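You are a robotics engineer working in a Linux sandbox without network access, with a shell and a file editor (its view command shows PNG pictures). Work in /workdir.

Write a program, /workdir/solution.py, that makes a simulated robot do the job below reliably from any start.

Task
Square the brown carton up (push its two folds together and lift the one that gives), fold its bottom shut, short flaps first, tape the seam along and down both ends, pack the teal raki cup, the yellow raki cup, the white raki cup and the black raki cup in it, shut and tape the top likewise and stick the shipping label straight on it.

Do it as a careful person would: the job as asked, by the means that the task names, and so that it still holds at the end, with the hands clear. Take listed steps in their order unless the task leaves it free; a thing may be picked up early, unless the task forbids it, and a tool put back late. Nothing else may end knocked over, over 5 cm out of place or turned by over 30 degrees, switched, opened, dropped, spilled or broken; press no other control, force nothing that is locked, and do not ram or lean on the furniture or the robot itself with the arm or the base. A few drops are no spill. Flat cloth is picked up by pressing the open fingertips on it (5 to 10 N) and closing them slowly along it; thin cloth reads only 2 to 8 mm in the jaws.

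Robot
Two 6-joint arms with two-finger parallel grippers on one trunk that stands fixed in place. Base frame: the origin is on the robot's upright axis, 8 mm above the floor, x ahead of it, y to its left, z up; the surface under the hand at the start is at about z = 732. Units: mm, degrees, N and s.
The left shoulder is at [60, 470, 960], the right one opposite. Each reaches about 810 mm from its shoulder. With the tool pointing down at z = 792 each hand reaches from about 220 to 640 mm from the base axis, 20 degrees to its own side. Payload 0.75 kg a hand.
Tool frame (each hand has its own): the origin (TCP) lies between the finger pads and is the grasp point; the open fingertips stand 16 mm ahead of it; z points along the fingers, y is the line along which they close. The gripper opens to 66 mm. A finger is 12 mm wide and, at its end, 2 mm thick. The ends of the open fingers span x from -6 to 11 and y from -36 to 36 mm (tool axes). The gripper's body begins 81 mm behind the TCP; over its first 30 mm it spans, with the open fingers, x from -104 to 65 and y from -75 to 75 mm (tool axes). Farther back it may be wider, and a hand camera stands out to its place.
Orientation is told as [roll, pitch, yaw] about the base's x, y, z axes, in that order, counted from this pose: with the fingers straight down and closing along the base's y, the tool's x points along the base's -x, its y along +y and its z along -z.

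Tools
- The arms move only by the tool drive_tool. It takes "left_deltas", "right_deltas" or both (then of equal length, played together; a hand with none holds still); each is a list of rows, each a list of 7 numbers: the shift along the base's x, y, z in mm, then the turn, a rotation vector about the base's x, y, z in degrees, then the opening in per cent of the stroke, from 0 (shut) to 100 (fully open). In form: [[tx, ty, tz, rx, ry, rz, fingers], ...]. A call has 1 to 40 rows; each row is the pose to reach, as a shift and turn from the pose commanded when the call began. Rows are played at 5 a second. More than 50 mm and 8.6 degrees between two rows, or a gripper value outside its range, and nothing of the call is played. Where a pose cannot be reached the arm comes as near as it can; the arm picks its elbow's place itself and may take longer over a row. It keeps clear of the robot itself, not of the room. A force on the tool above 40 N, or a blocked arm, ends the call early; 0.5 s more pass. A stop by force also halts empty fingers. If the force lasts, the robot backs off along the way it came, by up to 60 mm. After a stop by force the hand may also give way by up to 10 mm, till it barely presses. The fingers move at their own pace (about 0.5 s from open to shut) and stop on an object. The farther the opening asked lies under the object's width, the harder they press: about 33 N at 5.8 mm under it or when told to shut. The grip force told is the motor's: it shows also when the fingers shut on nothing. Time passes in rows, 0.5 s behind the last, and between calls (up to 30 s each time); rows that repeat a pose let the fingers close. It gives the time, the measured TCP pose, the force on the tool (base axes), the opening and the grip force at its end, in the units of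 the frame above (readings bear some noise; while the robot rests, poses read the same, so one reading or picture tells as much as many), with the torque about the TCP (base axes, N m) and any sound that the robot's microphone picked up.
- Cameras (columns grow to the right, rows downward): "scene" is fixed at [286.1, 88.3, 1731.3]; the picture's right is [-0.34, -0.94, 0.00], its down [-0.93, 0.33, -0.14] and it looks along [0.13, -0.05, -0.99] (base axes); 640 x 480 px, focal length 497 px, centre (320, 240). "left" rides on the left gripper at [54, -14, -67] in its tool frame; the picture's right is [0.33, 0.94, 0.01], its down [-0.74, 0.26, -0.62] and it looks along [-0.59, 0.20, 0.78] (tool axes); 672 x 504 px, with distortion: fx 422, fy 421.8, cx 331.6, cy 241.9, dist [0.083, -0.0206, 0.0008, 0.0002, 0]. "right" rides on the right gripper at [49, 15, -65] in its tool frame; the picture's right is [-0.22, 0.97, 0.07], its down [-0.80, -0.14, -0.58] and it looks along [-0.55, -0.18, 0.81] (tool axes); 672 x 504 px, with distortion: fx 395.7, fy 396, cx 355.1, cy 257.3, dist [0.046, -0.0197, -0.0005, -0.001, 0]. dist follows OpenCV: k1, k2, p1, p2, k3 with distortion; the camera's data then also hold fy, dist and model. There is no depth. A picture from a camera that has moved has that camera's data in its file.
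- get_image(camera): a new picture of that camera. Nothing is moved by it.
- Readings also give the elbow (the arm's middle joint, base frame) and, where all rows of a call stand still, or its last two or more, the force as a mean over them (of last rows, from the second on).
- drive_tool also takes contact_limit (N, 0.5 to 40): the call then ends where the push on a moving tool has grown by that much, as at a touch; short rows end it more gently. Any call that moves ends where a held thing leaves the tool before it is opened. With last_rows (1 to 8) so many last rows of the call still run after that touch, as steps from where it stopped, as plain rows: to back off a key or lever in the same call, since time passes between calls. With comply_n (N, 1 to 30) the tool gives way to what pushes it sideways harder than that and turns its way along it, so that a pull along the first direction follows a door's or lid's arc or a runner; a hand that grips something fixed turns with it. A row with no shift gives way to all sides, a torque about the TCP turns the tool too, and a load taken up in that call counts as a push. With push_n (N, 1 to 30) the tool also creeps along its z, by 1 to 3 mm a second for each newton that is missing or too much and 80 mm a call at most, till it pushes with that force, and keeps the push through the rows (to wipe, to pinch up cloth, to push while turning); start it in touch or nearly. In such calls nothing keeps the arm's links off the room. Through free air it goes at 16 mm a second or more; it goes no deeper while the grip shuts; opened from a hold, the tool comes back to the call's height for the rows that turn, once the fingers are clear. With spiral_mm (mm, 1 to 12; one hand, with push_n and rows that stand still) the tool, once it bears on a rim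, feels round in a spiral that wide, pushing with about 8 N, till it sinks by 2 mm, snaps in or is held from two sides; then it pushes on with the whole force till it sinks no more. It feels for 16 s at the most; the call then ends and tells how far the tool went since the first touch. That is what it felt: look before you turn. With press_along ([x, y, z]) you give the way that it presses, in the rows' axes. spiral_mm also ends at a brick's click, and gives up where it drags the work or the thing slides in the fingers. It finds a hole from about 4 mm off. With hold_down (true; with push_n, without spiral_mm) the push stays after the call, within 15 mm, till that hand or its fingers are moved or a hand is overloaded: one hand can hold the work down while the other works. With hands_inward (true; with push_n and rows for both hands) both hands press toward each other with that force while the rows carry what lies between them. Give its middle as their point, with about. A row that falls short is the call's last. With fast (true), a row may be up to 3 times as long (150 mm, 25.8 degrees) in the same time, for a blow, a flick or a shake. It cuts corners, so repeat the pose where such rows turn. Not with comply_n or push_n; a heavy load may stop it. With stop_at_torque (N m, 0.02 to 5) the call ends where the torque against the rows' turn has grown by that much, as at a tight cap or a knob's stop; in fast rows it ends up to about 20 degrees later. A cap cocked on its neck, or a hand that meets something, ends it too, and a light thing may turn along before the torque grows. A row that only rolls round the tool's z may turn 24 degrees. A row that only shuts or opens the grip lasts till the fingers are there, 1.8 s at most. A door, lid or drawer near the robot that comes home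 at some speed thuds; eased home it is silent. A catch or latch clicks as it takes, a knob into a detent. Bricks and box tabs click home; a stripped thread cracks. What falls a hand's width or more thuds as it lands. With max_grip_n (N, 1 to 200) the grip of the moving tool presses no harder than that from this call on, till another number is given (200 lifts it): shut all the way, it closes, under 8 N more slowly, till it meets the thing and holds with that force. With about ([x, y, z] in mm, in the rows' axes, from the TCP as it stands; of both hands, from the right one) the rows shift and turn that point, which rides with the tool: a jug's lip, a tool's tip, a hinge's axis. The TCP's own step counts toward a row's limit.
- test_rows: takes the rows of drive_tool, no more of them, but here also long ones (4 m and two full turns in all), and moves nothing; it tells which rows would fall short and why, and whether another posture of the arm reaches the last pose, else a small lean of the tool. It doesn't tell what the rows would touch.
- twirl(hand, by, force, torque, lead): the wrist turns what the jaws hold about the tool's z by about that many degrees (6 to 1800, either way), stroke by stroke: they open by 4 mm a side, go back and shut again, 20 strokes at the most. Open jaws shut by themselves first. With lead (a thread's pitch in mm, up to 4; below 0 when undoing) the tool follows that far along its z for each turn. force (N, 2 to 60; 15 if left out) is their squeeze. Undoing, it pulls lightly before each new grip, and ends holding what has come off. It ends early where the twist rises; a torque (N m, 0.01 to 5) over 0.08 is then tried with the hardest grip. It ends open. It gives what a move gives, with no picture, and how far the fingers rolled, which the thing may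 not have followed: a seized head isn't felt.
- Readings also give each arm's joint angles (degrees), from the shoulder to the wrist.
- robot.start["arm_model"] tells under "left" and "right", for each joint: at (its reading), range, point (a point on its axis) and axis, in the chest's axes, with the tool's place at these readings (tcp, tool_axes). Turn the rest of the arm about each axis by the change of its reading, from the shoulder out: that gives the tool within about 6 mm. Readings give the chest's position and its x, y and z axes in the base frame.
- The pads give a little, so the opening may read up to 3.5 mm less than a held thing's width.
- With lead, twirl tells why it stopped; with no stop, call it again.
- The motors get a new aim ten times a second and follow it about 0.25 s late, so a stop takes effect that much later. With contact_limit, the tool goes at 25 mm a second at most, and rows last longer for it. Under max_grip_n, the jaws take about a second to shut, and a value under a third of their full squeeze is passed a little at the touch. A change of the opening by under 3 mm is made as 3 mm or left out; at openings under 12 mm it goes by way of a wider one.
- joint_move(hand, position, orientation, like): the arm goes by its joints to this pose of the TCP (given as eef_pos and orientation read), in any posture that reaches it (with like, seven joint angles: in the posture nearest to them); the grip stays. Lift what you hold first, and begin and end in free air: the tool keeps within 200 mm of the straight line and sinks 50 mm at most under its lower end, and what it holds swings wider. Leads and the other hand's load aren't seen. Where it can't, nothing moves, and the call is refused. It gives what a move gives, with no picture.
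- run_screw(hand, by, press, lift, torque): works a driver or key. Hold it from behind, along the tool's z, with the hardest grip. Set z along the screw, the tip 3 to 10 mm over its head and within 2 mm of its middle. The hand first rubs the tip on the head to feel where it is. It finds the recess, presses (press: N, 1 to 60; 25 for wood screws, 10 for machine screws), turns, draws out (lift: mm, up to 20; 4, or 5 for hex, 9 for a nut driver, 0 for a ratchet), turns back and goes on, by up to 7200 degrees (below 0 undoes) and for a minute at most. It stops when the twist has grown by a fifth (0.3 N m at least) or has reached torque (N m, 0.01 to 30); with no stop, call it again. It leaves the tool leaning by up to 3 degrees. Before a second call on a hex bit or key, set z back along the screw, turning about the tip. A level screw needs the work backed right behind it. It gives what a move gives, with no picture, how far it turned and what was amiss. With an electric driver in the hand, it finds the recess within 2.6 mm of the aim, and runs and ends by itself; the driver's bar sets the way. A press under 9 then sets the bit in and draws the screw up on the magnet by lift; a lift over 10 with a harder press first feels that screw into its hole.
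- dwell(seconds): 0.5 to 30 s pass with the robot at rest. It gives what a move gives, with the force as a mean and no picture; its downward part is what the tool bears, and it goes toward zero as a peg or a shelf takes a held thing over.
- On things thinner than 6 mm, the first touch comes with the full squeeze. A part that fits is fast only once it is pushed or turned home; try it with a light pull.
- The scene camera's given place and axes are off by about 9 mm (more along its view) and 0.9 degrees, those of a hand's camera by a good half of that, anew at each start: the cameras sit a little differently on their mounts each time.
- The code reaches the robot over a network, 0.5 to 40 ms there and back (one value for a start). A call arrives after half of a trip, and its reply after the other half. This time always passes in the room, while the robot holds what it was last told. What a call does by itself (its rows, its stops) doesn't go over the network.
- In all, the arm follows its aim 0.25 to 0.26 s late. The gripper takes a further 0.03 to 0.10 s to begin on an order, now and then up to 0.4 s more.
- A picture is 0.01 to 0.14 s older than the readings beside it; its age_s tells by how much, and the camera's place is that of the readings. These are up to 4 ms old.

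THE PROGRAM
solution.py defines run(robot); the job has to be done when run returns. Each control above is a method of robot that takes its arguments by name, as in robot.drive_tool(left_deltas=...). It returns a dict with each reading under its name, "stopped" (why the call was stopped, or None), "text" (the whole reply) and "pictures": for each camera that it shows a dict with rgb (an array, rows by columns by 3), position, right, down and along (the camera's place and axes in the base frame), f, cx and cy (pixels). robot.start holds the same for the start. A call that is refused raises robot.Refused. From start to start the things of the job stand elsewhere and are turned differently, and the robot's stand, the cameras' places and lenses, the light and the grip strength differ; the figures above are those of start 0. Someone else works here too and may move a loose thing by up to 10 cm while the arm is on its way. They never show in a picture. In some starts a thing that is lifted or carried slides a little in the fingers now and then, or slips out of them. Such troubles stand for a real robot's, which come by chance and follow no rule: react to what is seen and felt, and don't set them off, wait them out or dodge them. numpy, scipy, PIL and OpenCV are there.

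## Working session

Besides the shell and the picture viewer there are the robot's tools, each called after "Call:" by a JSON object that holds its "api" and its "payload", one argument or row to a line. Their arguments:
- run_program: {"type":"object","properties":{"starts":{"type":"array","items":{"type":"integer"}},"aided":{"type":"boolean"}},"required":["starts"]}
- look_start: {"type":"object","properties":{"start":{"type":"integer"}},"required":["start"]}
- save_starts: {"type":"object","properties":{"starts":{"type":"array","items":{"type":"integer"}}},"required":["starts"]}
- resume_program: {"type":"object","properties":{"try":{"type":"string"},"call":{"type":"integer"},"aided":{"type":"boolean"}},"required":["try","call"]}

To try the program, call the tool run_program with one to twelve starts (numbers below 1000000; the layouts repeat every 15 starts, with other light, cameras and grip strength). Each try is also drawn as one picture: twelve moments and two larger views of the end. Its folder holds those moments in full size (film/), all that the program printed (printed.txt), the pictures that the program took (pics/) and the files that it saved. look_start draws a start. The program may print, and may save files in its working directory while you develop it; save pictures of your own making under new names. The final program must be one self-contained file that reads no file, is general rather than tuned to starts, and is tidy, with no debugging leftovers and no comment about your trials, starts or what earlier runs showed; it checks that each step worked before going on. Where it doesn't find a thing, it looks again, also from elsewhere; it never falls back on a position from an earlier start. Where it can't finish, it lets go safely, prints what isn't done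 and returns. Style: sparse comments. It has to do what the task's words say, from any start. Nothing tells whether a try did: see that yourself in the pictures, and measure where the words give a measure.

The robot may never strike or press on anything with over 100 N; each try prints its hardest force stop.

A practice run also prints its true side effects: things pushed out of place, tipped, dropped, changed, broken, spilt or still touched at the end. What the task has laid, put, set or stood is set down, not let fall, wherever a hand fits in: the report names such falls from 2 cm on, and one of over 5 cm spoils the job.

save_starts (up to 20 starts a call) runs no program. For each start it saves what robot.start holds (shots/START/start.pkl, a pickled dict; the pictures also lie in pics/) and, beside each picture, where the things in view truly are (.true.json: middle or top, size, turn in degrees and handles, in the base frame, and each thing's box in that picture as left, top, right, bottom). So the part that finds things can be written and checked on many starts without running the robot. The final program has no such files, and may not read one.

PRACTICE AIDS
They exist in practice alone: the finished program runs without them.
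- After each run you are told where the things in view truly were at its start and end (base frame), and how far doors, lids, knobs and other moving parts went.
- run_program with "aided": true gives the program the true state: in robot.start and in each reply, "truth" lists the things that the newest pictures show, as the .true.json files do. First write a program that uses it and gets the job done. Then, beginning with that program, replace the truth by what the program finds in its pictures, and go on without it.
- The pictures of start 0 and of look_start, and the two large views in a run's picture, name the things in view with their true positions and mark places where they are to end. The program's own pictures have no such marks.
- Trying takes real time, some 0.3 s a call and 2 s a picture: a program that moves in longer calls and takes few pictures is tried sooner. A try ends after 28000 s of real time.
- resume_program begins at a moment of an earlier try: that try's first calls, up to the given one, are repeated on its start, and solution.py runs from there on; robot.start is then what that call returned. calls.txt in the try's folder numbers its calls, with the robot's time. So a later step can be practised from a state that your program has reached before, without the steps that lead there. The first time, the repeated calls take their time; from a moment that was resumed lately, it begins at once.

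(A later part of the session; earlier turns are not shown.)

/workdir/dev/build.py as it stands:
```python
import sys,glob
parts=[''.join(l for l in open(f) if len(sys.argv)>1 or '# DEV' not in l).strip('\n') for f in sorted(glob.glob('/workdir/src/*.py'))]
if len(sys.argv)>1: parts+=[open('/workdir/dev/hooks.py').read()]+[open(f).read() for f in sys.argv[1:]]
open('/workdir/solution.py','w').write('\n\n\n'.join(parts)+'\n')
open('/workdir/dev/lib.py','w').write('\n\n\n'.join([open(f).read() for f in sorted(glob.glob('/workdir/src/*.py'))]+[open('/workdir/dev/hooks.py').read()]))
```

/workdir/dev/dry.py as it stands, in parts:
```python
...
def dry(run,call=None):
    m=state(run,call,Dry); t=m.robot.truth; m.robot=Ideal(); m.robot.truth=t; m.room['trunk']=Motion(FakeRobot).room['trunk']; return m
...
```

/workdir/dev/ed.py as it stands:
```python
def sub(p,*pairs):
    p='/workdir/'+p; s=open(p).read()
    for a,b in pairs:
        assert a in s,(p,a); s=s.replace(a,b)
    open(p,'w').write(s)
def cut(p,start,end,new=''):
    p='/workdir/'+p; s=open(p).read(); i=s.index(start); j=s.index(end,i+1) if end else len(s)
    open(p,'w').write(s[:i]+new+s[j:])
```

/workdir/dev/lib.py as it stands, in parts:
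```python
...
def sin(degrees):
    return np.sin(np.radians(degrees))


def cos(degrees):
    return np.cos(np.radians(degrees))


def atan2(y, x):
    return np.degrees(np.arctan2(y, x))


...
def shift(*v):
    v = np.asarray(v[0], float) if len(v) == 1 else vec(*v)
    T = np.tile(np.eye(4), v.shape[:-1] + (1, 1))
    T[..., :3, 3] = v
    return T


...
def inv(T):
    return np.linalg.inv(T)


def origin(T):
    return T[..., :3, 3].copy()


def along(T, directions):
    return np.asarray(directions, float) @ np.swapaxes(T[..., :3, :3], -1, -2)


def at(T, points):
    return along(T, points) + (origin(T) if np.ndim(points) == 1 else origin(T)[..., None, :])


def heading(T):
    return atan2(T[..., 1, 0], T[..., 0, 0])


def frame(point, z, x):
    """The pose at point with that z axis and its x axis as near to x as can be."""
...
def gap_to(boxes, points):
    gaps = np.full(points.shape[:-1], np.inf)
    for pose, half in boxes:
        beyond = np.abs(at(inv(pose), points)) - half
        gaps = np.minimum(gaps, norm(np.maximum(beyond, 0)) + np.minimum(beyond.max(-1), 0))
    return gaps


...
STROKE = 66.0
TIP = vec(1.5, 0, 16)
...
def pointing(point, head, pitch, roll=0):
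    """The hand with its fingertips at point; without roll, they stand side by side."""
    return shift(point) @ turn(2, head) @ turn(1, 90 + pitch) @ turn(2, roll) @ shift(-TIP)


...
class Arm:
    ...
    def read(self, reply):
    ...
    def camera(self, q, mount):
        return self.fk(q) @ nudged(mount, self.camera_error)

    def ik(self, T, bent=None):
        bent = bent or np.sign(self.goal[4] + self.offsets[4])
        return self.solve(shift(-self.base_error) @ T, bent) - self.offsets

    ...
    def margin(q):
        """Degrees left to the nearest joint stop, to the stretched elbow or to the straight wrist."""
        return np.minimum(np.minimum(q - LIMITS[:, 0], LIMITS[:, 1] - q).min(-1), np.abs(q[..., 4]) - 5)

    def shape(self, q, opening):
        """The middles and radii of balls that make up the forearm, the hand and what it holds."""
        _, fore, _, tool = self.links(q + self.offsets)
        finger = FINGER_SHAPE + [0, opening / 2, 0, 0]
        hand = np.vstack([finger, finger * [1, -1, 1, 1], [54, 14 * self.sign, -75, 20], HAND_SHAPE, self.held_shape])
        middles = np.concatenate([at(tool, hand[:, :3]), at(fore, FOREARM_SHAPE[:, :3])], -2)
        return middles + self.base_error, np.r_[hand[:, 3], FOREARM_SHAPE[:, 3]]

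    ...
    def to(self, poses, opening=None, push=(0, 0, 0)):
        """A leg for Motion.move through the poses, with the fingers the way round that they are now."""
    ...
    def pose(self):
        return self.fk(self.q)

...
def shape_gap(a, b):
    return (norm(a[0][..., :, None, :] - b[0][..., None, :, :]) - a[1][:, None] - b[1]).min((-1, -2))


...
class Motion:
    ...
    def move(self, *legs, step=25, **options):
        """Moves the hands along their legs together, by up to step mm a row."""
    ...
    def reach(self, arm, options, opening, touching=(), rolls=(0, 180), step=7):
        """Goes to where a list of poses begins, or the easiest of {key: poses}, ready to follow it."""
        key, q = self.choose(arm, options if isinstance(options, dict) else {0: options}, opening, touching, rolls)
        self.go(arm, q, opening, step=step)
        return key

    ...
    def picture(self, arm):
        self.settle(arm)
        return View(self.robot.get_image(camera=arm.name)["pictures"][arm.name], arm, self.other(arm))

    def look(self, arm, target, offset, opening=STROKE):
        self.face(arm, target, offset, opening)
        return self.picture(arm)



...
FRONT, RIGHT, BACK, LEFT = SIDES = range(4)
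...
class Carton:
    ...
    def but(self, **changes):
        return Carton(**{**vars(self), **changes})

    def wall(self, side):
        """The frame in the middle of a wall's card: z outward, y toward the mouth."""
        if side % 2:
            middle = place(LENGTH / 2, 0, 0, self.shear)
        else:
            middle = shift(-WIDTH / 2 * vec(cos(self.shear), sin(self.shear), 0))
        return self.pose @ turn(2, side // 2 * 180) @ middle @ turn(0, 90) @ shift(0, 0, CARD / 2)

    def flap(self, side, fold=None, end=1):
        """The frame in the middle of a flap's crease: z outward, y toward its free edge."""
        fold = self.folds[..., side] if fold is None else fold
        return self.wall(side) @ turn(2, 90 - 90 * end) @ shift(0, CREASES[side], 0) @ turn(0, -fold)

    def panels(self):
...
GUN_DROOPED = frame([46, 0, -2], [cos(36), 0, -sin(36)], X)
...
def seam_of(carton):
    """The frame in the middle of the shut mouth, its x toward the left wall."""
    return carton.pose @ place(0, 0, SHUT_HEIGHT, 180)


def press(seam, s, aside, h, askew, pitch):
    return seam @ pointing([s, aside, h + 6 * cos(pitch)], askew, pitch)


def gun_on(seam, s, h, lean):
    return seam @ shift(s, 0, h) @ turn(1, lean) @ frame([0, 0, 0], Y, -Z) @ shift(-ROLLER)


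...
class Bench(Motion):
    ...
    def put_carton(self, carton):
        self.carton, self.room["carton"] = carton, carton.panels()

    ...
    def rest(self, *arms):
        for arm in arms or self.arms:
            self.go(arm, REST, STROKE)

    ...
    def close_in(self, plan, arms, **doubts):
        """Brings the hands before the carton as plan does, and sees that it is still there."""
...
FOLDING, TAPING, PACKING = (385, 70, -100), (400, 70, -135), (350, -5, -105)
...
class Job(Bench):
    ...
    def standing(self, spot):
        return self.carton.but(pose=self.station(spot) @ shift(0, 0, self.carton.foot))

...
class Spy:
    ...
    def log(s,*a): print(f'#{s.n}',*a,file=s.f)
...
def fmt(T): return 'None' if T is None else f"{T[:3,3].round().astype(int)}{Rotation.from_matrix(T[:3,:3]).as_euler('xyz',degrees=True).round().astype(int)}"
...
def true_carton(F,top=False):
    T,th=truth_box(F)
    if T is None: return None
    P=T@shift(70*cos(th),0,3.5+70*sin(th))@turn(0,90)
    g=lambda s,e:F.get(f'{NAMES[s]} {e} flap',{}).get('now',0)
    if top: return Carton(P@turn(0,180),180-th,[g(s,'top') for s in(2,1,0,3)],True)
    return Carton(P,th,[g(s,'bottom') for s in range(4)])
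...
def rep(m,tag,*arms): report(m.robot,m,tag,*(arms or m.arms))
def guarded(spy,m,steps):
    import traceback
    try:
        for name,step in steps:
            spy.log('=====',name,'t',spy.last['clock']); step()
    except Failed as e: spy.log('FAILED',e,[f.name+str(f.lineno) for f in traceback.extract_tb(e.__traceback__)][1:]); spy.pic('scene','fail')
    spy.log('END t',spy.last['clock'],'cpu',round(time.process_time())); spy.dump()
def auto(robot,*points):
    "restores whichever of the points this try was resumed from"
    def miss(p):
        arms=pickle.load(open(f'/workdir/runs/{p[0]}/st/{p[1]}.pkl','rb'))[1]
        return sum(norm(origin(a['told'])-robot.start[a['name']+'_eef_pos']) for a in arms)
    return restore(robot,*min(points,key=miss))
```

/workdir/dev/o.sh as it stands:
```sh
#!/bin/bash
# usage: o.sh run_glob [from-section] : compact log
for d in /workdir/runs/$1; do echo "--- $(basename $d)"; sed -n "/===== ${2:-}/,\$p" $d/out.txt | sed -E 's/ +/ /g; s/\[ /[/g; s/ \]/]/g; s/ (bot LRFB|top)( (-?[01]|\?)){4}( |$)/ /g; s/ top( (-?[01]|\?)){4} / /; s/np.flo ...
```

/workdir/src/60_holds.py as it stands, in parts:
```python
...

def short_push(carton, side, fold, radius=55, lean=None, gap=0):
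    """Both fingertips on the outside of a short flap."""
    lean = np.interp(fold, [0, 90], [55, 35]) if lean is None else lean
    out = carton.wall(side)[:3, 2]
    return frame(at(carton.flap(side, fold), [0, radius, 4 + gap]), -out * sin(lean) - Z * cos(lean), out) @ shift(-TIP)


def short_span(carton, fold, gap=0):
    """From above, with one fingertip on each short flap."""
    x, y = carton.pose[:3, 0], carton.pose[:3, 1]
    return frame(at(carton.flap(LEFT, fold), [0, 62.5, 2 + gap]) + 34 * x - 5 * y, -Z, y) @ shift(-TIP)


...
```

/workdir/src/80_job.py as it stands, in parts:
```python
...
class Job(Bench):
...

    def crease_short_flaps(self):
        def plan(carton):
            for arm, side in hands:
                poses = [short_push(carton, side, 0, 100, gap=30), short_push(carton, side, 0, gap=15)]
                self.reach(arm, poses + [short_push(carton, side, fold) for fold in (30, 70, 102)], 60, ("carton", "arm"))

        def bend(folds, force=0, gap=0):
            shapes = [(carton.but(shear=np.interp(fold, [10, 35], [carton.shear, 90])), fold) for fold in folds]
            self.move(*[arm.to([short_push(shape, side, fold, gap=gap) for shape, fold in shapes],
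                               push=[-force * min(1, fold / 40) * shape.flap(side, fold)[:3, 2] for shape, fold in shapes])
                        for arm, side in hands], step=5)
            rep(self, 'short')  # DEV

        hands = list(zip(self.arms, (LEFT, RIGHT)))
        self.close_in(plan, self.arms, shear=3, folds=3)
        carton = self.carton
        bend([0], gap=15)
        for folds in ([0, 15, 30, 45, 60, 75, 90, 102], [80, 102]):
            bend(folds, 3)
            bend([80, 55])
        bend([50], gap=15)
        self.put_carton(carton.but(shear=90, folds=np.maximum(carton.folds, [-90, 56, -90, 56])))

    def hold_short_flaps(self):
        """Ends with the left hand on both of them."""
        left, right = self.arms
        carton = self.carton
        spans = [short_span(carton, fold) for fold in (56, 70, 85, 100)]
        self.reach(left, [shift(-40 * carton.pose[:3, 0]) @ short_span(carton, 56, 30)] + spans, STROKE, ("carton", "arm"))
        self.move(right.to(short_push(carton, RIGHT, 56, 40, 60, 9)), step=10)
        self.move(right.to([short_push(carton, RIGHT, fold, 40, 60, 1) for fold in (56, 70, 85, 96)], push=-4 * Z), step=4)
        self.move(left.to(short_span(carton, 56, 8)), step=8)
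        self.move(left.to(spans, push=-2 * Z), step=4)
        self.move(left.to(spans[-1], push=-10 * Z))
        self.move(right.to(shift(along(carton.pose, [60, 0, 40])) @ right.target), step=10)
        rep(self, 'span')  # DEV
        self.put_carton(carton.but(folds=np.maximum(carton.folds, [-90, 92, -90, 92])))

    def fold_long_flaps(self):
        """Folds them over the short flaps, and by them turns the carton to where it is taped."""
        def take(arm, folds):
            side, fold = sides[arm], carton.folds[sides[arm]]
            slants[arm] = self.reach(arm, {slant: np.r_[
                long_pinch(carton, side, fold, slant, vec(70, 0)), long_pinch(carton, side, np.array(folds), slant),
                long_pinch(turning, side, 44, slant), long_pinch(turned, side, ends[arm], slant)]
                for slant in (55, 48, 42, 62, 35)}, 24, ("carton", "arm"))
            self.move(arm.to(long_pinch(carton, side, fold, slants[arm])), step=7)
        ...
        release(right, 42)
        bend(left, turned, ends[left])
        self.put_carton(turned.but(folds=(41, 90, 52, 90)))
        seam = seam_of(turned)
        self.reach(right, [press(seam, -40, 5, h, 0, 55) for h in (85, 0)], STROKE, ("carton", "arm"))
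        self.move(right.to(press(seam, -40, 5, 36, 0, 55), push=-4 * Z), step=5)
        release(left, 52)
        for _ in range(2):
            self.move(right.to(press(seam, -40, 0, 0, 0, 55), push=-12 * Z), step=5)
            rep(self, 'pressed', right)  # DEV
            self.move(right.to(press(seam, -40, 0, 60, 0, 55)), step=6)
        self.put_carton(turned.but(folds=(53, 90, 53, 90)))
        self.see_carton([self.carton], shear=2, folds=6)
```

Call:
{"api": "resume_program", "payload": {
  "try": "074_start1",
  "call": 202,
  "aided": true
}}

```text
start 1: the program ran to its end; ended at 471 s after 12 calls; force stops 0; side effects: pk carton back bottom is still touched; picture: runs/077_start1/film.png
truly, at the start (base frame, mm): teal raki cup middle [432.0, -163.0, 759.0], turned 63.0 degrees; brown carton inside top [460.0, 289.0, 808.0], turned -108.0 degrees; yellow raki cup middle [378.0, 8.0, 759.0], turned -8.0 degrees; white raki cup middle [311.0, -171.0, 759.0], turned 150.0 degrees; black raki cup middle [465.0, -69.0, 759.0], turned 8.0 degrees; shipping label middle [581.0, -146.0, 809.0], turned -113.0 degrees; label feeder middle [605.0, -157.0, 772.0], turned -113.0 degrees; brown carton back bottom flap middle [378.0, 168.0, 745.0], turned to 0.0 degrees (shut 90.0, open 0.0); brown carton right bottom flap middle [374.0, 143.0, 738.0], turned to -0.0 degrees (shut 90.0, open 0.0); brown carton right wall middle [448.0, 119.0, 738.0], turned to 2.0 degrees (shut 90.0, open 0.0); brown carton right top flap middle [522.0, 96.0, 738.0], turned to -0.0 degrees (shut 90.0, open 0.0); brown carton back wall middle [456.0, 143.0, 745.0], turned to 178.0 degrees (shut 90.0, open 0.0); brown carton back top flap middle [533.0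, 119.0, 745.0], turned to 0.0 degrees (shut 90.0, open 0.0); brown carton front bottom flap middle [421.0, 301.0, 736.0], turned to 0.0 degrees (shut 90.0, open 0.0); brown carton left bottom flap middle [432.0, 324.0, 742.0], turned to 0.0 degrees (shut 90.0, open 0.0); brown carton left wall middle [506.0, 301.0, 742.0], turned to 2.0 degrees (shut 90.0, open 0.0)
truly, at the end (base frame, mm): brown carton middle [313.0, 86.0, 851.0], turned -100.0 degrees; teal raki cup middle [432.0, -163.0, 759.0], turned 63.0 degrees; brown carton inside top [383.0, 73.0, 891.0], turned -100.0 degrees; yellow raki cup middle [376.0, -241.0, 759.0], turned -29.0 degrees; white raki cup middle [311.0, -171.0, 759.0], turned 150.0 degrees; black raki cup middle [478.0, -247.0, 759.0], turned -6.0 degrees; shipping label middle [581.0, -146.0, 809.0], turned -113.0 degrees; brown carton back bottom flap middle [452.0, 51.0, 933.0], turned to -0.4 degrees (shut 90.0, open 0.0); brown carton back wall middle [452.0, 51.0, 851.0], turned to 94.4 degrees (shut 90.0, open 0.0); brown carton right bottom flap middle [365.0, -27.0, 928.0], turned to 0.0 degrees (shut 90.0, open 0.0); brown carton left bottom flap middle [398.0, 163.0, 928.0], turned to 0.4 degrees (shut 90.0, open 0.0); brown carton front bottom flap middle [313.0, 86.0, 932.0], turned to 0.7 degrees (shut 90.0, open 0.0); brown carton right wall middle [366.0, -27.0, 851.0], turned to 85.6 degrees (shut 90.0, open 0.0); brown carton left wall middle [399.0, 164.0, 851.0], turned to 85.6 degrees (shut 90.0, open 0.0); brown carton back top flap middle [452.0, 51.0, 770.0], turned to 0.5 degrees (shut 90.0, open 0.0); brown carton right top flap middle [366.0, -27.0, 774.0], turned to -0.1 degrees (shut 90.0, open 0.0)
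truly, parts that move: brown carton back bottom flap turns from 90 (shut) to 0 (open) degrees: 0 at the start, -24.7 to 0.3 on the way, -0.4 at the end; brown carton right bottom flap turns from 90 (shut) to 0 (open) degrees: -0 at the start, -0 to -0 on the way, 0 at the end; brown carton right wall turns from 90 (shut) to 0 (open) degrees: 2 at the start, 2 to 135 on the way, 85.6 at the end; brown carton right top flap turns from 90 (shut) to 0 (open) degrees: -0 at the start, -0.1 to -0 on the way, -0.1 at the end; brown carton back wall turns from 90 (shut) to 0 (open) degrees: 178 at the start, 45 to 178 on the way, 94.4 at the end; brown carton back top flap turns from 90 (shut) to 0 (open) degrees: 0 at the start, 0 to 0.5 on the way, 0.5 at the end; brown carton front bottom flap turns from 90 (shut) to 0 (open) degrees: 0 at the start, 0 to 0.7 on the way, 0.7 at the end; brown carton left bottom flap turns from 90 (shut) to 0 (open) degrees: 0 at the start, 0 to 0.4 on the way, 0.4 at the end
```

```bash
cd /workdir && sed -E 's/ +/ /g; s/array//g' runs/076_start1/out.txt runs/077_start1/out.txt
```

```text
#240 [0] 82.7 -99 [ 0.8 0.5 -5.4 0.7] (([-2., 54., 6.]), ([1., 0., 0.])) (([ 2., 53., 4.]), ([-1., 1., 2.]))
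#241 [25, 50] 32.7 -52 [-1.5 10.9 -8. 3.2] (([-99., 27., 7.]), ([5., 4., 2.])) (([-33., 41., -5.]), ([1., 1., 4.]))
#242 [75, 102] 23.7 -40 [ -7.7 6.6 -15.1 9.4] (([-103., 18., 5.]), ([ 9., 24., 15.])) (([-61., 3., 2.]), ([-0., 7., 7.]))
#243 [55] 41.2 -38 [ -1.4 6.6 -10.6 3.1] (([-97., 21., -13.]), ([-1., -0., 0.])) (([-67., 42., -5.]), ([ 1., 1., -2.]))
#204 before wall 90 90 90 bot LRFB 0 0 0 0 top -0 ? ? 0 [397 101 735][ 0 0 -121] L e[0 1 1] F[ 2 -1 -1] w30
#205 at wall 89 89 91 bot LRFB 0 0 0 0 top -0 ? ? 0 [398 101 735][ 0 0 -121] L e[-1 0 0] F[-2 2 2] w30
#206 grip wall 87 87 93 bot LRFB 0 0 1 -5 top ? -0 ? 0 [402 99 735][ 0 0 -121] L e[ 0 -6 9] F[-3 2 9] w13
#207 wall 89 89 91 bot LRFB 0 0 1 -25 top -0 ? ? 0 [397 103 737][ -3 0 -120] L e[ 0 -2 4] F[1 0 0] w4
#208 wall 89 89 91 bot LRFB 0 0 1 -16 top -0 ? ? 0 [379 107 764][ -17 0 -116] L e[2 1 0] F[ 0 0 -2] w2
#209 wall 89 89 91 bot LRFB 0 0 1 -9 top -0 ? ? 0 [370 103 793][ -27 0 -114] L e[ 0 1 -2] F[ 1 0 -2] w2
#210 wall 89 89 91 bot LRFB 0 0 1 -9 top -0 ? ? 0 [361 96 817][ -37 0 -111] L e[-1 0 -2] F[-1 2 -1] w2
#211 wall 89 89 91 bot LRFB 0 0 1 -9 top -0 ? ? 0 [343 94 835][ -51 1 -107] L e[-2 1 -3] F[-2 2 -1] w2
#212 wall 89 89 91 bot LRFB 0 0 1 -9 top -0 ? ? 0 [327 87 845][ -67 0 -103] L e[-1 1 -3] F[-2 3 -1] w2
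#213 wall 86 86 94 bot LRFB 0 0 1 -6 top ? -0 ? 0 [316 83 850][ -83 0 -100] L e[ 0 -1 1] F[-2 2 0] w2
#214 wall 86 86 94 bot LRFB 0 0 1 -0 top ? -0 ? 0 [311 86 851][ -90 0 -100] L e[1 0 2] F[ 1 -1 3] w2
```

```bash
cd /workdir
cat > exp/x.py <<'E'
def pad_push(c,side,fold,gap=0,up=0,r=62,lean=35,o=20):
    out=c.wall(side)[:3,2]; z=-out*sin(lean)-Z*cos(lean); n=-out*cos(lean)+Z*sin(lean)
    return frame(at(c.flap(side,fold),[0,r,2+gap])+n*o/2+up*Z,z,np.cross(out,Z))@shift(-TIP)
def run(robot):
    spy,m=auto(robot,('074_start1',231)); carton=m.carton.but(folds=(0,0,-5,0)); m.put_carton(carton); hands=list(zip(m.arms,(LEFT,RIGHT)))
    for a,s in hands: m.reach(a,[pad_push(carton,s,0,5,60)]+[pad_push(carton,s,f) for f in(0,25,50)],20,('carton','arm'))
    def bend(folds,force,step,gap=0):
        shapes=[(carton.but(shear=np.interp(f,[10,35],[carton.shear,90])),f) for f in folds]
        m.move(*[a.to([pad_push(c,s,f,gap) for c,f in shapes],push=[-force*c.flap(s,f)[:3,2] for c,f in shapes]) for a,s in hands],step=step)
        t=true_carton(spy.truth); t.pose=STATE['g']@t.pose
        spy.log(folds,t.shear,round(heading(t.pose)),t.folds,*[(at(inv(t.flap(s))@a.pose,TIP).round(),along(inv(t.flap(s)),a.force).round()) for a,s in hands]); return t.shear
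    bend([0],0,8,5)
    for f in(0,5,10,15,20,25,30,40,50):
        if bend([f],3*min(1,f/40),5)<60: break
E
python3 dev/build.py exp/x.py
```

```text
(no output)
```

Call:
{"api": "resume_program", "payload": {
  "try": "074_start1",
  "call": 231,
  "aided": true
}}

```text
start 1: the program ran to its end; ended at 527 s after 12 calls; force stops 0; side effects: pk carton left bottom is still touched; pk carton right bottom is still touched; picture: runs/078_start1/film.png
truly, at the start (base frame, mm): teal raki cup middle [432.0, -163.0, 759.0], turned 63.0 degrees; brown carton inside top [460.0, 289.0, 808.0], turned -108.0 degrees; yellow raki cup middle [378.0, 8.0, 759.0], turned -8.0 degrees; white raki cup middle [311.0, -171.0, 759.0], turned 150.0 degrees; black raki cup middle [465.0, -69.0, 759.0], turned 8.0 degrees; shipping label middle [581.0, -146.0, 809.0], turned -113.0 degrees; label feeder middle [605.0, -157.0, 772.0], turned -113.0 degrees; brown carton back bottom flap middle [378.0, 168.0, 745.0], turned to 0.0 degrees (shut 90.0, open 0.0); brown carton right bottom flap middle [374.0, 143.0, 738.0], turned to -0.0 degrees (shut 90.0, open 0.0); brown carton right wall middle [448.0, 119.0, 738.0], turned to 2.0 degrees (shut 90.0, open 0.0); brown carton right top flap middle [522.0, 96.0, 738.0], turned to -0.0 degrees (shut 90.0, open 0.0); brown carton back wall middle [456.0, 143.0, 745.0], turned to 178.0 degrees (shut 90.0, open 0.0); brown carton back top flap middle [533.0, 119.0, 745.0], turned to 0.0 degrees (shut 90.0, open 0.0); brown carton front bottom flap middle [421.0, 301.0, 736.0], turned to 0.0 degrees (shut 90.0, open 0.0); brown carton left bottom flap middle [432.0, 324.0, 742.0], turned to 0.0 degrees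 (shut 90.0, open 0.0); brown carton left wall middle [506.0, 301.0, 742.0], turned to 2.0 degrees (shut 90.0, open 0.0)
truly, at the end (base frame, mm): brown carton middle [313.0, 83.0, 851.0], turned -101.0 degrees; teal raki cup middle [432.0, -163.0, 759.0], turned 63.0 degrees; brown carton inside top [384.0, 70.0, 890.0], turned -101.0 degrees; yellow raki cup middle [376.0, -241.0, 759.0], turned -29.0 degrees; white raki cup middle [311.0, -171.0, 759.0], turned 150.0 degrees; black raki cup middle [478.0, -247.0, 759.0], turned -6.0 degrees; shipping label middle [581.0, -146.0, 809.0], turned -113.0 degrees; brown carton right bottom flap middle [372.0, -4.0, 916.0], turned to 49.9 degrees (shut 90.0, open 0.0); brown carton left bottom flap middle [393.0, 133.0, 915.0], turned to 51.7 degrees (shut 90.0, open 0.0); brown carton front bottom flap middle [312.0, 83.0, 932.0], turned to -1.4 degrees (shut 90.0, open 0.0); brown carton back bottom flap middle [455.0, 46.0, 932.0], turned to -5.4 degrees (shut 90.0, open 0.0); brown carton left wall middle [401.0, 160.0, 851.0], turned to 85.5 degrees (shut 90.0, open 0.0); brown carton right wall middle [365.0, -31.0, 851.0], turned to 85.5 degrees (shut 90.0, open 0.0); brown carton back wall middle [452.0, 46.0, 851.0], turned to 94.5 degrees (shut 90.0, open 0.0); brown carton left top flap middle [401.0, 160.0, 773.0], turned to -0.0 degrees (shut 90.0, open 0.0); brown carton front top flap middle [315.0, 83.0, 769.0], turned to 2.4 degrees (shut 90.0, open 0.0)
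truly, parts that move: brown carton back bottom flap turns from 90 (shut) to 0 (open) degrees: 0 at the start, -7.5 to 1.3 on the way, -5.4 at the end; brown carton right bottom flap turns from 90 (shut) to 0 (open) degrees: -0 at the start, -0 to 49.9 on the way, 49.9 at the end; brown carton right wall turns from 90 (shut) to 0 (open) degrees: 2 at the start, 2 to 90.2 on the way, 85.5 at the end; brown carton right top flap turns from 90 (shut) to 0 (open) degrees: -0 at the start, -0.1 to -0 on the way, -0.1 at the end; brown carton back wall turns from 90 (shut) to 0 (open) degrees: 178 at the start, 89.8 to 178 on the way, 94.5 at the end; brown carton back top flap turns from 90 (shut) to 0 (open) degrees: 0 at the start, 0 to 0.9 on the way, 0.9 at the end; brown carton front bottom flap turns from 90 (shut) to 0 (open) degrees: 0 at the start, -1.4 to 0.8 on the way, -1.4 at the end; brown carton left bottom flap turns from 90 (shut) to 0 (open) degrees: 0 at the start, 0 to 51.7 on the way, 51.7 at the end
```

```bash
cd /workdir && sed -E 's/ +/ /g; s/array//g' runs/078_start1/out.txt; tail -5 runs/078*/printed.txt
```

```text
#234 [0] 82.7 -100 [ 0.8 0. -5.4 0.4] (([-0., 69., -3.]), ([-0., -0., 0.])) (([ 0., 68., -2.]), ([ 1., 1., -0.]))
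#235 [0] 82.7 -100 [ 0.8 0. -5.4 0.5] (([-2., 68., -4.]), ([ 2., -0., 1.])) (([ 1., 67., -6.]), ([-1., -0., 3.]))
#236 [5] 82.8 -100 [ 0.8 3.3 -5.4 4.8] (([-1., 68., -4.]), ([ 2., -0., 1.])) (([ 1., 67., -6.]), ([-1., -0., 3.]))
#237 [10] 82.8 -100 [ 0.8 8.9 -5.4 8.4] (([-1., 69., -4.]), ([ 2., -0., 3.])) (([ 1., 68., -5.]), ([-2., -0., 5.]))
#238 [15] 83.0 -100 [ 0.8 14.3 -5.4 12.3] (([-1., 69., -3.]), ([-2., 1., 3.])) (([ 1., 69., -5.]), ([-1., -1., 6.]))
#239 [20] 83.1 -100 [ 0.8 18.5 -5.4 16.4] (([-2., 70., -3.]), ([-3., 1., 4.])) (([ 0., 69., -4.]), ([-0., -1., 6.]))
#240 [25] 84.2 -100 [ 0.7 24.7 -5.4 21.5] (([-1., 70., -2.]), ([-3., -0., 4.])) (([ 0., 70., -3.]), ([-0., -2., 6.]))
#241 [30] 84.6 -100 [ 0.4 30.1 -5.4 25.7] (([-2., 71., -1.]), ([-0., -2., 4.])) (([-0., 70., -2.]), ([-0., -2., 6.]))
#242 [40] 85.1 -101 [-0.8 40.6 -5.4 41.7] (([-3., 71., 1.]), ([ 0., -1., 4.])) (([-0., 71., -1.]), ([-0., -3., 5.]))
#243 [50] 85.5 -101 [-1.4 49.9 -5.4 51.7] (([-2., 71., 3.]), ([ 3., -1., 4.])) (([-1., 71., 1.]), ([ 0., -3., 6.]))
```

```bash
cd /workdir
cat > /tmp/t.py <<'E'
exec(open('/workdir/dev/dry.py').read())
m=dry('074_start1',231); c=m.standing(FOLDING).but(shear=87,folds=(0,0,0,0))
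def sp(c,side,fold,lean,roll,o=20,r=62):
    s=1 if side==LEFT else -1
    out=c.wall(side)[:3,2]
    return pointing(at(c.flap(side,fold),[0,r,2]),atan2(-out[1],-out[0]),90-lean,-s*roll)@shift(0,-s*o/2,0)
print([fmt(sp(c,s,0,35,90)) for s in(LEFT,RIGHT)],[sp(c,s,0,35,90)[:3,0] for s in(LEFT,RIGHT)], origin(c.flap(LEFT,0)))
for fold in(45,75,102):
  for lean in(30,35,40,45):
    row=''
    for roll in(90,105,120,135,150):
        sh=[];mg=[]
        for a,s in zip(m.arms,(LEFT,RIGHT)):
            q=a.ik(sp(c,s,fold,lean,roll),1); sh.append(a.shape(q,20)); mg.append(a.margin(q))
        P=c.but(folds=(0,fold,0,fold)).panels()
        g=[(gap_to(P,x[0][10:])-x[1][10:]).min() for x in sh]
        row+=' |%4.0f%4.0f%4.0f%4.0f%4.0f'%(*g,shape_gap(*sh),*mg)
    print(fold,lean,row)
E
python3 /tmp/t.py
```

```text
['[404 168 972][-145    0  167]', '[369 -29 972][145   0 167]'] [array([-1. ,  0.2, -0. ]), array([-1. ,  0.2, -0. ])] [401.9 165.3 891.2]
45 30  |  43  44  46  52  42 |  52  53  44  51  42 |  44  45  50  51  42 |  38  38  65  51  42 |  36  36  60  51  42
45 35  |  41  41  66  52  39 |  50  51  64  52  39 |  45  45  70  52  39 |  37  38  78  51  39 |  34  34  79  51  39
45 40  |  38  38  71  52  33 |  48  49  72  52  33 |  45  46  75  52  33 |  38  38  81  51  33 |  33  33  88  51  33
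45 45  |  35  36  74  52  27 |  46  46  75  52  27 |  47  47  78  51  27 |  38  38  83  51  27 |  33  33  90  51  27
75 30  |  17  19  12  49  37 |  26  27  10  48  37 |  23  24  17  48  37 |  13  13  31  48  37 |   9   9  27  48  37
75 35  |  15  17  32  49  37 |  25  25  31  49  37 |  26  26  37  48  37 |  15  15  45  48  37 |   8   8  45  48  37
75 40  |  13  14  38  49  30 |  24  25  39  49  30 |  29  29  42  48  30 |  18  18  47  48  30 |   8   8  54  48  30
75 45  |  10  10  41  49  24 |  21  23  42  49  25 |  30  29  45  48  25 |  21  20  50  48  25 |   8   8  56  48  25
102 30  |  -4  -0   9  46  35 |   5   5   7  46  35 |  14  12  13  46  35 |   2  -1  28  45  35 | -10 -11  23  45  35
102 35  |  -4  -1  29  47  33 |   6   8  27  46  33 |  15  12  33  46  33 |   0  -2  41  46  33 | -13 -14  42  45  33
102 40  |  -4  -2  34  47  27 |   5   8  35  46  27 |  14  11  39  46  27 |  -2  -4  44  45  27 | -15 -17  51  45  27
102 45  |  -3  -2  37  46  21 |   5   7  39  46  22 |  12  10  42  45  22 |  -4  -6  46  45  22 | -15 -16  53  45  22
```

```bash
cd /workdir && cat > /tmp/e.py <<'E'
exec(open('/workdir/dev/ed.py').read())
cut('src/60_holds.py','def short_push(','def short_span(','''def short_push(carton, side, fold, gap=0):
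    """One finger's pad on the outside of a short flap; the finger's side would slide on it."""
    out, sign = carton.wall(side)[:3, 2], 2 - side
    return pointing(at(carton.flap(side, fold), [0, 60, 2 + gap]), atan2(-out[1], -out[0]), 55,
                    sign * np.interp(fold, [45, 85], [90, 118])) @ shift(0, 11 * sign, 0)


def short_hold(carton, fold, gap=0):
    """Both fingertips on the right flap, from far out."""
    return pointing(at(carton.flap(RIGHT, fold), [0, 40, 5 + gap]), heading(carton.pose) + 180, 30)


''')
cut('src/80_job.py','    def crease_short_flaps(','    def fold_long_flaps(','''    def crease_short_flaps(self):
        def plan(carton):
            for arm, side in hands:
                poses = [shift(0, 0, 60) @ short_push(carton, side, 0, 10)]
                self.reach(arm, poses + [short_push(carton, side, fold) for fold in (0, 45, 102)], 22, ("carton", "arm"), (0,))

        def bend(folds, force=0, gap=0):
            shapes = [(carton.but(shear=np.interp(fold, [10, 35], [carton.shear, 90])), fold) for fold in folds]
            self.move(*[arm.to([short_push(shape, side, fold, gap) for shape, fold in shapes],
                               push=[-force * min(1, fold / 40) * shape.flap(side, fold)[:3, 2] for shape, fold in shapes])
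                        for arm, side in hands], step=5)
            rep(self, 'short')  # DEV

        hands = list(zip(self.arms, (LEFT, RIGHT)))
        self.close_in(plan, self.arms, shear=3, folds=3)
        carton = self.carton
        bend([0], gap=7)
        for folds in ([0, 15, 30, 45, 60, 75, 90, 102], [80, 102]):
            bend(folds, 3)
            bend([80, 55])
        bend([50], gap=15)
        self.put_carton(carton.but(shear=90, folds=np.maximum(carton.folds, [-90, 56, -90, 56])))

    def hold_short_flaps(self):
        """Ends with the left hand on both of them."""
        left, right = self.arms
        carton = self.carton
        spans = [short_span(carton, fold) for fold in (56, 70, 85, 100)]
        holds = [short_hold(carton, fold) for fold in (56, 70, 85, 96)]
        self.reach(right, [short_hold(carton, 56, 15)] + holds, 60, ("carton", "arm"))
        self.reach(left, [shift(-40 * carton.pose[:3, 0]) @ short_span(carton, 56, 30)] + spans, STROKE, ("carton", "arm"))
        self.move(right.to(holds, push=-4 * Z), step=4)
        rep(self, 'held')  # DEV
        self.move(left.to(short_span(carton, 56, 8)), step=8)
        self.move(left.to(spans, push=-2 * Z), step=4)
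        self.move(left.to(spans[-1], push=-10 * Z))
        rep(self, 'both')  # DEV
        self.move(right.to(shift(along(carton.pose, [60, 0, 40])) @ right.target), step=10)
        rep(self, 'span')  # DEV
        self.put_carton(carton.but(folds=np.maximum(carton.folds, [-90, 92, -90, 92])))

''')
E
python3 /tmp/e.py; cat > exp/x.py <<'E'
def run(robot):
    spy,m=auto(robot,('074_start1',231)); m.put_carton(m.carton.but(folds=(0,0,-5,0)))
    guarded(spy,m,[('short',m.crease_short_flaps),('hold',m.hold_short_flaps),('long',m.fold_long_flaps)])
E
python3 dev/build.py exp/x.py
```

```text
(no output)
```

Call:
{"api": "resume_program", "payload": {
  "try": "074_start1",
  "call": 231,
  "aided": true
}}

```text
start 1: the program ran to its end; ended at 710 s after 65 calls; force stops 0; side effects: none; picture: runs/079_start1/film.png
truly, at the start (base frame, mm): teal raki cup middle [432.0, -163.0, 759.0], turned 63.0 degrees; brown carton inside top [460.0, 289.0, 808.0], turned -108.0 degrees; yellow raki cup middle [378.0, 8.0, 759.0], turned -8.0 degrees; white raki cup middle [311.0, -171.0, 759.0], turned 150.0 degrees; black raki cup middle [465.0, -69.0, 759.0], turned 8.0 degrees; shipping label middle [581.0, -146.0, 809.0], turned -113.0 degrees; label feeder middle [605.0, -157.0, 772.0], turned -113.0 degrees; brown carton back bottom flap middle [378.0, 168.0, 745.0], turned to 0.0 degrees (shut 90.0, open 0.0); brown carton right bottom flap middle [374.0, 143.0, 738.0], turned to -0.0 degrees (shut 90.0, open 0.0); brown carton right wall middle [448.0, 119.0, 738.0], turned to 2.0 degrees (shut 90.0, open 0.0); brown carton right top flap middle [522.0, 96.0, 738.0], turned to -0.0 degrees (shut 90.0, open 0.0); brown carton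 back wall middle [456.0, 143.0, 745.0], turned to 178.0 degrees (shut 90.0, open 0.0); brown carton back top flap middle [533.0, 119.0, 745.0], turned to 0.0 degrees (shut 90.0, open 0.0); brown carton front bottom flap middle [421.0, 301.0, 736.0], turned to 0.0 degrees (shut 90.0, open 0.0); brown carton left bottom flap middle [432.0, 324.0, 742.0], turned to 0.0 degrees (shut 90.0, open 0.0); brown carton left wall middle [506.0, 301.0, 742.0], turned to 2.0 degrees (shut 90.0, open 0.0)
truly, at the end (base frame, mm): brown carton middle [345.0, 122.0, 851.0], turned -134.0 degrees; teal raki cup middle [432.0, -163.0, 759.0], turned 63.0 degrees; brown carton inside top [397.0, 72.0, 890.0], turned -134.0 degrees; yellow raki cup middle [376.0, -241.0, 759.0], turned -29.0 degrees; white raki cup middle [311.0, -171.0, 759.0], turned 150.0 degrees; black raki cup middle [478.0, -247.0, 759.0], turned -6.0 degrees; shipping label middle [581.0, -146.0, 809.0], turned -113.0 degrees; brown carton back bottom flap middle [432.0, 38.0, 924.0], turned to 39.4 degrees (shut 90.0, open 0.0); brown carton front bottom flap middle [362.0, 105.0, 923.0], turned to 41.7 degrees (shut 90.0, open 0.0); brown carton left bottom flap middle [440.0, 116.0, 895.0], turned to 85.8 degrees (shut 90.0, open 0.0); brown carton right bottom flap middle [354.0, 28.0, 895.0], turned to 85.9 degrees (shut 90.0, open 0.0); brown carton left wall middle [464.0, 141.0, 851.0], turned to 90.0 degrees (shut 90.0, open 0.0); brown carton right wall middle [329.0, 2.0, 851.0], turned to 90.0 degrees (shut 90.0, open 0.0); brown carton back wall middle [448.0, 22.0, 851.0], turned to 90.0 degrees (shut 90.0, open 0.0); red tape gun middle [423.0, 497.0, 763.0], turned 18.0 degrees; brown carton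 left top flap middle [464.0, 141.0, 773.0], turned to -0.0 degrees (shut 90.0, open 0.0)
truly, parts that move: brown carton back bottom flap turns from 90 (shut) to 0 (open) degrees: 0 at the start, -6 to 80.7 on the way, 39.4 at the end; brown carton right bottom flap turns from 90 (shut) to 0 (open) degrees: -0 at the start, -0 to 107.5 on the way, 85.9 at the end; brown carton right wall turns from 90 (shut) to 0 (open) degrees: 2 at the start, 2 to 91.2 on the way, 90 at the end; brown carton right top flap turns from 90 (shut) to 0 (open) degrees: -0 at the start, -0.1 to -0 on the way, -0.1 at the end; brown carton back wall turns from 90 (shut) to 0 (open) degrees: 178 at the start, 88.8 to 178 on the way, 90 at the end; brown carton back top flap turns from 90 (shut) to 0 (open) degrees: 0 at the start, -5.3 to 0.9 on the way, -3.8 at the end; brown carton front bottom flap turns from 90 (shut) to 0 (open) degrees: 0 at the start, -1.5 to 82.8 on the way, 41.7 at the end; brown carton left bottom flap turns from 90 (shut) to 0 (open) degrees: 0 at the start, 0 to 105.9 on the way, 85.8 at the end
```

```bash
cd /workdir && dev/o.sh '079_*' short
```

```text
--- 079_start1
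#231 ===== short t 508.6
#238 close in 0.94
#239 short wall 83 83 97 bot LRFB 0 0 1 -5 [312 87 851][-90 0 -100] L e[1 0 -1] F[1 0 0] w22 R e[-1 0 0] F[1 2 1] w22
#241 short wall 87 87 93 bot LRFB 106 103 -2 -5 [311 81 851][-90 0 -102] L e[1 2 1] F[1 0 4] w22 R e[1 -1 1] F[0 0 3] w22
#242 short wall 87 87 93 bot LRFB 55 56 -2 -5 [311 81 851][-90 0 -101] L e[0 0 1] F[1 0 -1] w22 R e[0 -2 -1] F[2 3 -1] w22
#243 short wall 87 87 93 bot LRFB 106 103 -2 -5 [311 81 851][-90 0 -101] L e[1 1 1] F[0 1 4] w22 R e[0 0 1] F[0 0 3] w22
#244 short wall 87 87 93 bot LRFB 56 56 -2 -5 [311 81 851][-90 0 -101] L e[-1 0 2] F[0 0 -2] w22 R e[0 -2 -1] F[0 0 0] w22
#245 short wall 87 87 93 bot LRFB 56 55 -2 -5 [311 81 851][-90 0 -101] L e[0 -1 1] F[0 -1 -1] w22 R e[1 -1 1] F[3 2 0] w22
#245 ===== hold t 555.0
#248 held wall 87 87 93 bot LRFB 56 98 -2 -6 [314 86 851][-90 0 -101] L e[1 1 0] F[0 2 0] w66 R e[-1 2 3] F[0 0 4] w60
#251 both wall 88 88 92 bot LRFB 105 107 -2 -6 [315 86 851][-90 0 -102] L e[2 3 -5] F[1 1 4] w66 R e[-2 2 -2] F[-1 -1 3] w60
#252 span wall 88 88 92 bot LRFB 105 107 -2 -6 [315 86 851][-90 0 -102] L e[2 3 -5] F[0 0 5] w66 R e[-1 1 1] F[2 2 -2] w60
#252 ===== long t 582.5
#256 pinch 55 wall 88 88 92 bot LRFB 105 107 -0 -6 [315 87 851][-90 0 -102] R e[1 3 0] F[-1 -2 1] w2
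#257 long 38 wall 88 88 92 bot LRFB 106 108 34 -6 [313 85 851][-90 0 -101] R e[-2 1 2] F[-3 -3 4] w3
#263 pinch 55 wall 89 89 91 bot LRFB 87 84 36 -5 [310 87 853][-90 0 -100] L e[0 1 -2] F[-1 1 2] w2
#264 long 44 wall 90 90 90 bot LRFB 86 86 37 42 [310 86 851][-90 0 -100] L e[3 3 -1] F[3 -1 1] w2
#265 turned wall 90 90 90 bot LRFB 86 86 43 42 [345 124 851][-90 0 -134] L e[0 1 -1] F[-2 3 2] w2 R e[-3 1 0] F[-3 -5 6] w2
#267 long 42 wall 90 90 90 bot LRFB 86 86 43 43 [346 125 851][-90 0 -135] R e[-1 0 0] F[0 2 -1] w2
#270 off wall 90 90 90 bot LRFB 86 86 40 43 top -0 ? ? -3 [346 125 851][-90 0 -135] R e[1 0 1] F[0 3 -1] w20
#271 long 52.0 wall 90 90 90 bot LRFB 86 87 40 49 top -0 ? ? -3 [346 124 851][-90 0 -135] L e[0 0 1] F[3 -1 1] w2
#276 off wall 90 90 90 bot LRFB 87 87 48 49 [346 125 851][-90 0 -135] L e[1 0 1] F[0 0 -1] w21
#277 pressed wall 90 90 90 bot LRFB 89 89 78 75 top ? -0 ? -5 [344 126 851][-90 0 -135] R e[3 1 10] F[-2 -1 16] w65
#279 pressed wall 90 90 90 bot LRFB 89 89 83 81 top ? -0 ? -5 [343 125 851][-90 0 -134] R e[4 -1 6] F[-2 -2 14] w65
#296 carton [402 75 849][0 0 -134] 90 [42. 76. 40. 90.] 0.94 off[1.6 -0.5 -0.1 0.1 0. 0.7] true 90 [41.7 85.9 39.4 85.8]
#296 END t 709.7 cpu 5
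```

```bash
cd /workdir && cat exp/long2.py; sed -E 's/ +/ /g; s/ top [^[]*/ /' runs/040*/out.txt | cut -c1-130 | tail -14; cat exp/tape8.py; cat exp/tape9.py
```

```text
def run(robot):
    spy,m,e=restore(robot,'039_start7',108); L,R=m.arms; c=true_carton(spy.fresh); zt=749.7
    def long(side,f,s,back=0,r=52):
        u=c.pose[:3,0]; F=c.flap(BOTTOM,side,f); z=-F[:3,1]*cos(55)-u*np.sign(s)*sin(55)
        return frame(at(F,[0,r,0])+u*s,z,-F[:3,1])@shift(0,0,-back)
    u=c.pose[:3,0]; w=c.pose[:3,2]
    m.grip(R,20); m.move(R,long(FRONT,42,75,70)); report(spy,m,'Roff',L)
    for f in (50,58,66):
        m.move(L,long(BACK,f,-78),6,push=np.r_[0,0,-2,u*150]); report(spy,m,f'long{f}',L); spy.log(L.q)
    m.move(L,long(BACK,50,-78),6)
    top=origin(c.pose)+47.5*Z; hd=heading(c.pose)+180
    G=lambda h,s=40,o=0,p=55,d=0:aim(top+u*s+Z*(h+3)+w*d,hd+o,p)
    m.move(R,shift(0,0,50)@R.target)
    m.play({R:m.sweep(R,R.ik(G(90,d=-6)),66)}); m.move(R,G(60,d=-6)); spy.pic('right','above')
    m.move(R,G(36,d=-4),5,push=[0,0,-4]); report(spy,m,'land',R);spy.pic('right','land')
    m.grip(L,20); m.move(L,long(BACK,52,-78,70)); report(spy,m,'Loff',R)
    m.move(R,G(0),5,push=[0,0,-10]); report(spy,m,'press',R); spy.pic('right','press')
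    m.move(L,shift(-40,90,80)@L.target)
    m.move(R,G(0,-30,40,38),5,push=[0,0,-10]); report(spy,m,'slide',R); spy.pic('right','slide'); spy.log(R.q)
    spy.pic('scene'); spy.dump()
#110 Roff wall 90 90 90 bot LRFB 86 86 41 41 [351 124 866][ -90 0 -136] L e[1 1 1] F[0 0 2] w3
#111 long50 wall 90 90 90 bot LRFB 87 87 41 49 [352 124 866][ -90 0 -137] L e[-1 -1 1] F[2 0 1] w3
#111 [ 20.8 39.9 76. -104.4 -78.7 10.1]
#112 long58 wall 90 90 90 bot LRFB 87 87 41 56 [352 125 866][ -90 0 -137] L e[-1 -1 2] F[ 4 -2 2] w3
#112 [ 20.2 39.5 80.8 -99. -77.8 -1.6]
#113 long66 wall 90 90 90 bot LRFB 88 88 41 64 [352 125 866][ -90 0 -137] L e[-1 -1 1] F[1 0 3] w3
#113 [ 19.6 40.1 84.5 -93.6 -78.1 -13.8]
#119 land wall 90 90 90 bot LRFB 87 87 46 50 [353 126 866][ -90 0 -137] R e[ 1 0 -1] F[0 0 6] w66
#122 Loff wall 90 90 90 bot LRFB 87 87 46 50 [353 126 866][ -90 0 -137] R e[ 1 0 -1] F[0 0 6] w66
#123 press wall 90 90 90 bot LRFB 89 89 75 77 [352 126 866][ -90 0 -137] R e[0 4 9] F[-1 0 14] w65
#126 slide wall 93 93 87 bot LRFB 90 90 90 90 [366 141 866][ -90 0 -130] R e[-1 0 2] F[-2 -2 9] w66
#127 [ 47.5 40.4 68.3 53.6 36.9 -63.1]
def run(robot):
    spy,m,e=restore(robot,'045_start7',139); L,R=m.arms; top,hd,d=e['top'],e['hd'],e['d']; l=np.cross(Z,d)
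    P=lambda s,z,lean,o=0:gunpose(top+s*d+Z*z+o*l,hd,lean)@grip
    def wr(F,s,z,lean): return np.r_[F,np.cross(top+s*d+Z*z-origin(P(s,z,lean)),F)]
    def go(s,z,lean,fd,fz,step=3): m.move(L,P(s,z,lean),step,push=wr(d*fd+Z*fz,s,z,lean)); rollerlog(spy,L,f's{s} z{z}')
    grip=true_grip(spy,L); m.move(R,R.target,push=-2*d-18*Z); L.load=(4,vec(40,-15,55))
    go(-120,-45,-33,0,0); go(-111,-45,-33,4.5,0)
    for z in range(-42,-20,3):
        go(-111,z,-33,4.5,0)
        if heard(m): break
    go(-111,-15,-31,3,3); go(-111,8,-28,3,3); go(-108,26,-24,2,2); go(-85,26,-22,3,1); go(-85,14,-20,1,-3); go(-85,14,-20,0,-12)
    report(spy,m,'top',R)
    m.move(R,shift(25*Z+10*d)@R.target,5); report(spy,m,'Rup',R)
    m.move(R,shift(-70*l+20*Z)@R.target,15); report(spy,m,'Roff',R)
    m.move(R,aim(top-62*l-10*d+Z*30,hd+45,35),15,opening=0);m.move(R,aim(top-62*l-10*d+Z*4,hd+45,35),5,push=[0,0,-18]); report(spy,m,'Rside',R); spy.log(R.q)
    for s,a in ((-70,-5),(-30,10),(0,20),(50,30),(92,45)):
        go(s,14,a,3,-8,5)
    go(110,16,58,3,0); go(119,0,66,1,-3); go(112,-12,66,-4,-3); go(112,-30,66,-4,-3); go(112,-50,66,-4,-3)
    for a in (60,54,48,42,36,30):
        go(114,-52,a,-1,-3)
        if 'snap' in heard(m): break
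    go(150,-40,50,0,0); go(170,60,30,0,0,10)
    m.move(R,shift(0,0,70)@R.target,5,opening=66); report(spy,m,'Roff')
    m.play({R:m.sweep(R,lookq(R,top-190*d+90*Z,top-60*d))}); spy.pic('right','look'); report(spy,m,'look'); spy.pic('scene')
    spy.dump()
def run(robot):
    spy,m,e=restore(robot,'048_start7',164); L,R=m.arms; top,hd,d=e['top'],e['hd'],e['d']; l=np.cross(Z,d)
    P=lambda s,z,lean,o=0:gunpose(top+s*d+Z*z+o*l,hd,lean)@grip
    def wr(F,s,z,lean): return np.r_[F,np.cross(top+s*d+Z*z-origin(P(s,z,lean)),F)]
    def go(s,z,lean,fd,fz,step=3): m.move(L,P(s,z,lean),step,push=wr(d*fd+Z*fz,s,z,lean)); rollerlog(spy,L,f's{s} z{z}')
    grip=true_grip(spy,L)
    for a in (62,56,50,45,40,35,30,25,20):
        go(112,-46,a,-3,0)
        if 'snap' in heard(m): break
    for s in (130,150,170,190): go(s,-40,50,0,0)
    go(170,60,30,0,0,10)
    m.move(R,shift(0,0,70)@R.target,5,opening=66); report(spy,m,'Roff')
    G=shift(521,393,779)@turn(2,14)@shift(-92.7,-17.6,0)
    T=G@frame([50,0,0],[cos(57),0,-sin(57)],X)
    m.play({L:m.sweep(L,L.ik(shift(0,0,330)@T),step=5)}); m.move(L,shift(0,0,80)@G@grip,15); m.move(L,shift(0,0,2)@G@grip,4); gunlog(spy,L,'down'); L.load=None; m.grip(L,50); m.move(L,shift(0,0,200)@L.target); gunlog(spy,L,'off')
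    m.play({L:m.sweep(L,lookq(L,top+230*d+60*Z,top+90*d-20*Z),66)}); spy.pic('left','look'); report(spy,m,'look')
    spy.dump()
```

```bash
cd /workdir && cat > /tmp/e.py <<'E'
exec(open('/workdir/dev/ed.py').read())
sub('src/80_job.py',('''            self.move(right.to(press(seam, -40, 0, 0, 0, 55), push=-12 * Z), step=5)
            rep(self, 'pressed', right)  # DEV
            self.move(right.to(press(seam, -40, 0, 60, 0, 55)), step=6)
''','''            for opening, force in ((STROKE, 10), (26, 18), (STROKE, 6)):
                self.move(right.to([press(seam, -40, 0, 0, 0, 55)] * 3, opening, -force * Z), step=5)
                rep(self, 'pressed', right)  # DEV
            self.move(right.to(press(seam, -40, 0, 60, 0, 55)), step=6)
'''))
E
python3 /tmp/e.py; cat > exp/x.py <<'E'
def run(robot):
    spy,m=auto(robot,('079_start1',252))
    def show():
        L,R=m.arms; seam=seam_of(m.carton); m.rest(R)
        way=[gun_on(seam,s,h,l)@GUN_DROOPED for s,h,l in[(-140,10,-25),(-125,-45,-33)]]
        m.reach(L,way,0,('carton',),(0,),4)
        for s,a,h in((-140,-260,160),(-280,-200,120),(0,-240,140),(-330,-80,140)):
            t=at(seam,[-110,0,70])
            try: m.look(R,t,at(seam,[s,a,h])-t); spy.log(s,a,h,at(inv(seam),origin(R.camera(R.q,R.mount))),spy.fresh.get('red tape gun'))
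            except Failed as e: spy.log(e)
        m.picture(L)
    guarded(spy,m,[('long',m.fold_long_flaps),('gun',m.take_gun),('show',show)])
E
python3 dev/build.py exp/x.py; grep -n -A8 "def true_grip\|def rollerlog\|def gunlog\|def truegun\|def true_gun" exp/*.py old/*.py old/*/*.py | head -40
```

```text
old/hooks.py:98:def gunlog(spy,L,tag):
old/hooks.py-99-    g=spy.fresh.get('red tape gun'); s=''
old/hooks.py-100-    if g: s=f"h{at(inv(L.pose),g['handles'][0]).round()} c{at(inv(L.pose),g['centre']).round()}"
old/hooks.py-101-    new=[k for k in spy.fresh if not any(w in k for w in('flap','wall','cup','carton','inside','label','gun','leaf','shirt'))]
old/hooks.py-102-    spy.log(tag,s,'e',difference(L.target,L.pose).round(),'F',L.force,'w',L.width,fmt(spy.box()[0]),new or '')
old/hooks.py-103-_st=pickle.load(open('/workdir/shots/7/start.pkl','rb'))
old/hooks.py-104-MOUNT={n:View(_st['pictures'][n],Arm(n,_st)).mount for n in('left','right')}
old/hooks.py-105-def lookq(arm,eye,target):
old/hooks.py-106-    best=None
--
old/hooks.py:138:def true_grip(spy,L):
old/hooks.py-139-    g=spy.fresh['red tape gun']; h=at(inv(L.pose),g['handles'][0]); c=at(inv(L.pose),g['centre'])
old/hooks.py-140-    T=shift(h); T[:3,:3]=Rotation.align_vectors([c-h,np.cross(c-h,-Y)],[[92.7,17.6,0],Z],weights=[np.inf,1])[0].as_matrix(); return inv(T)
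old/hooks.py-141-def heard(m):
old/hooks.py-142-    return ' '.join(l[7:] for l in m.reply['text'].split('\n') if l.startswith('heard:'))
old/hooks.py:143:def rollerlog(spy,L,tag):
old/hooks.py-144-    c=true_carton(spy.fresh); G=L.pose@inv(true_grip(spy,L)); p=at(inv(c.pose),at(G,ROLLER)); x=along(inv(c.pose),G[:3,0]); e=np.sign(c.pose[2,1]); s=-np.sign(c.pose[0,0]+c.pose[1,0])
old/hooks.py-145-    spy.log(tag,f'roller s{-s*p[0]:.1f} h{e*p[1]-47.5:.1f} w{p[2]:.1f} lean{atan2(s*x[0],-e*x[1]):.0f}','e',difference(L.target,L.pose)[:3].round(),'F',L.force.round(),'w',L.width,fmt(c.pose))
```

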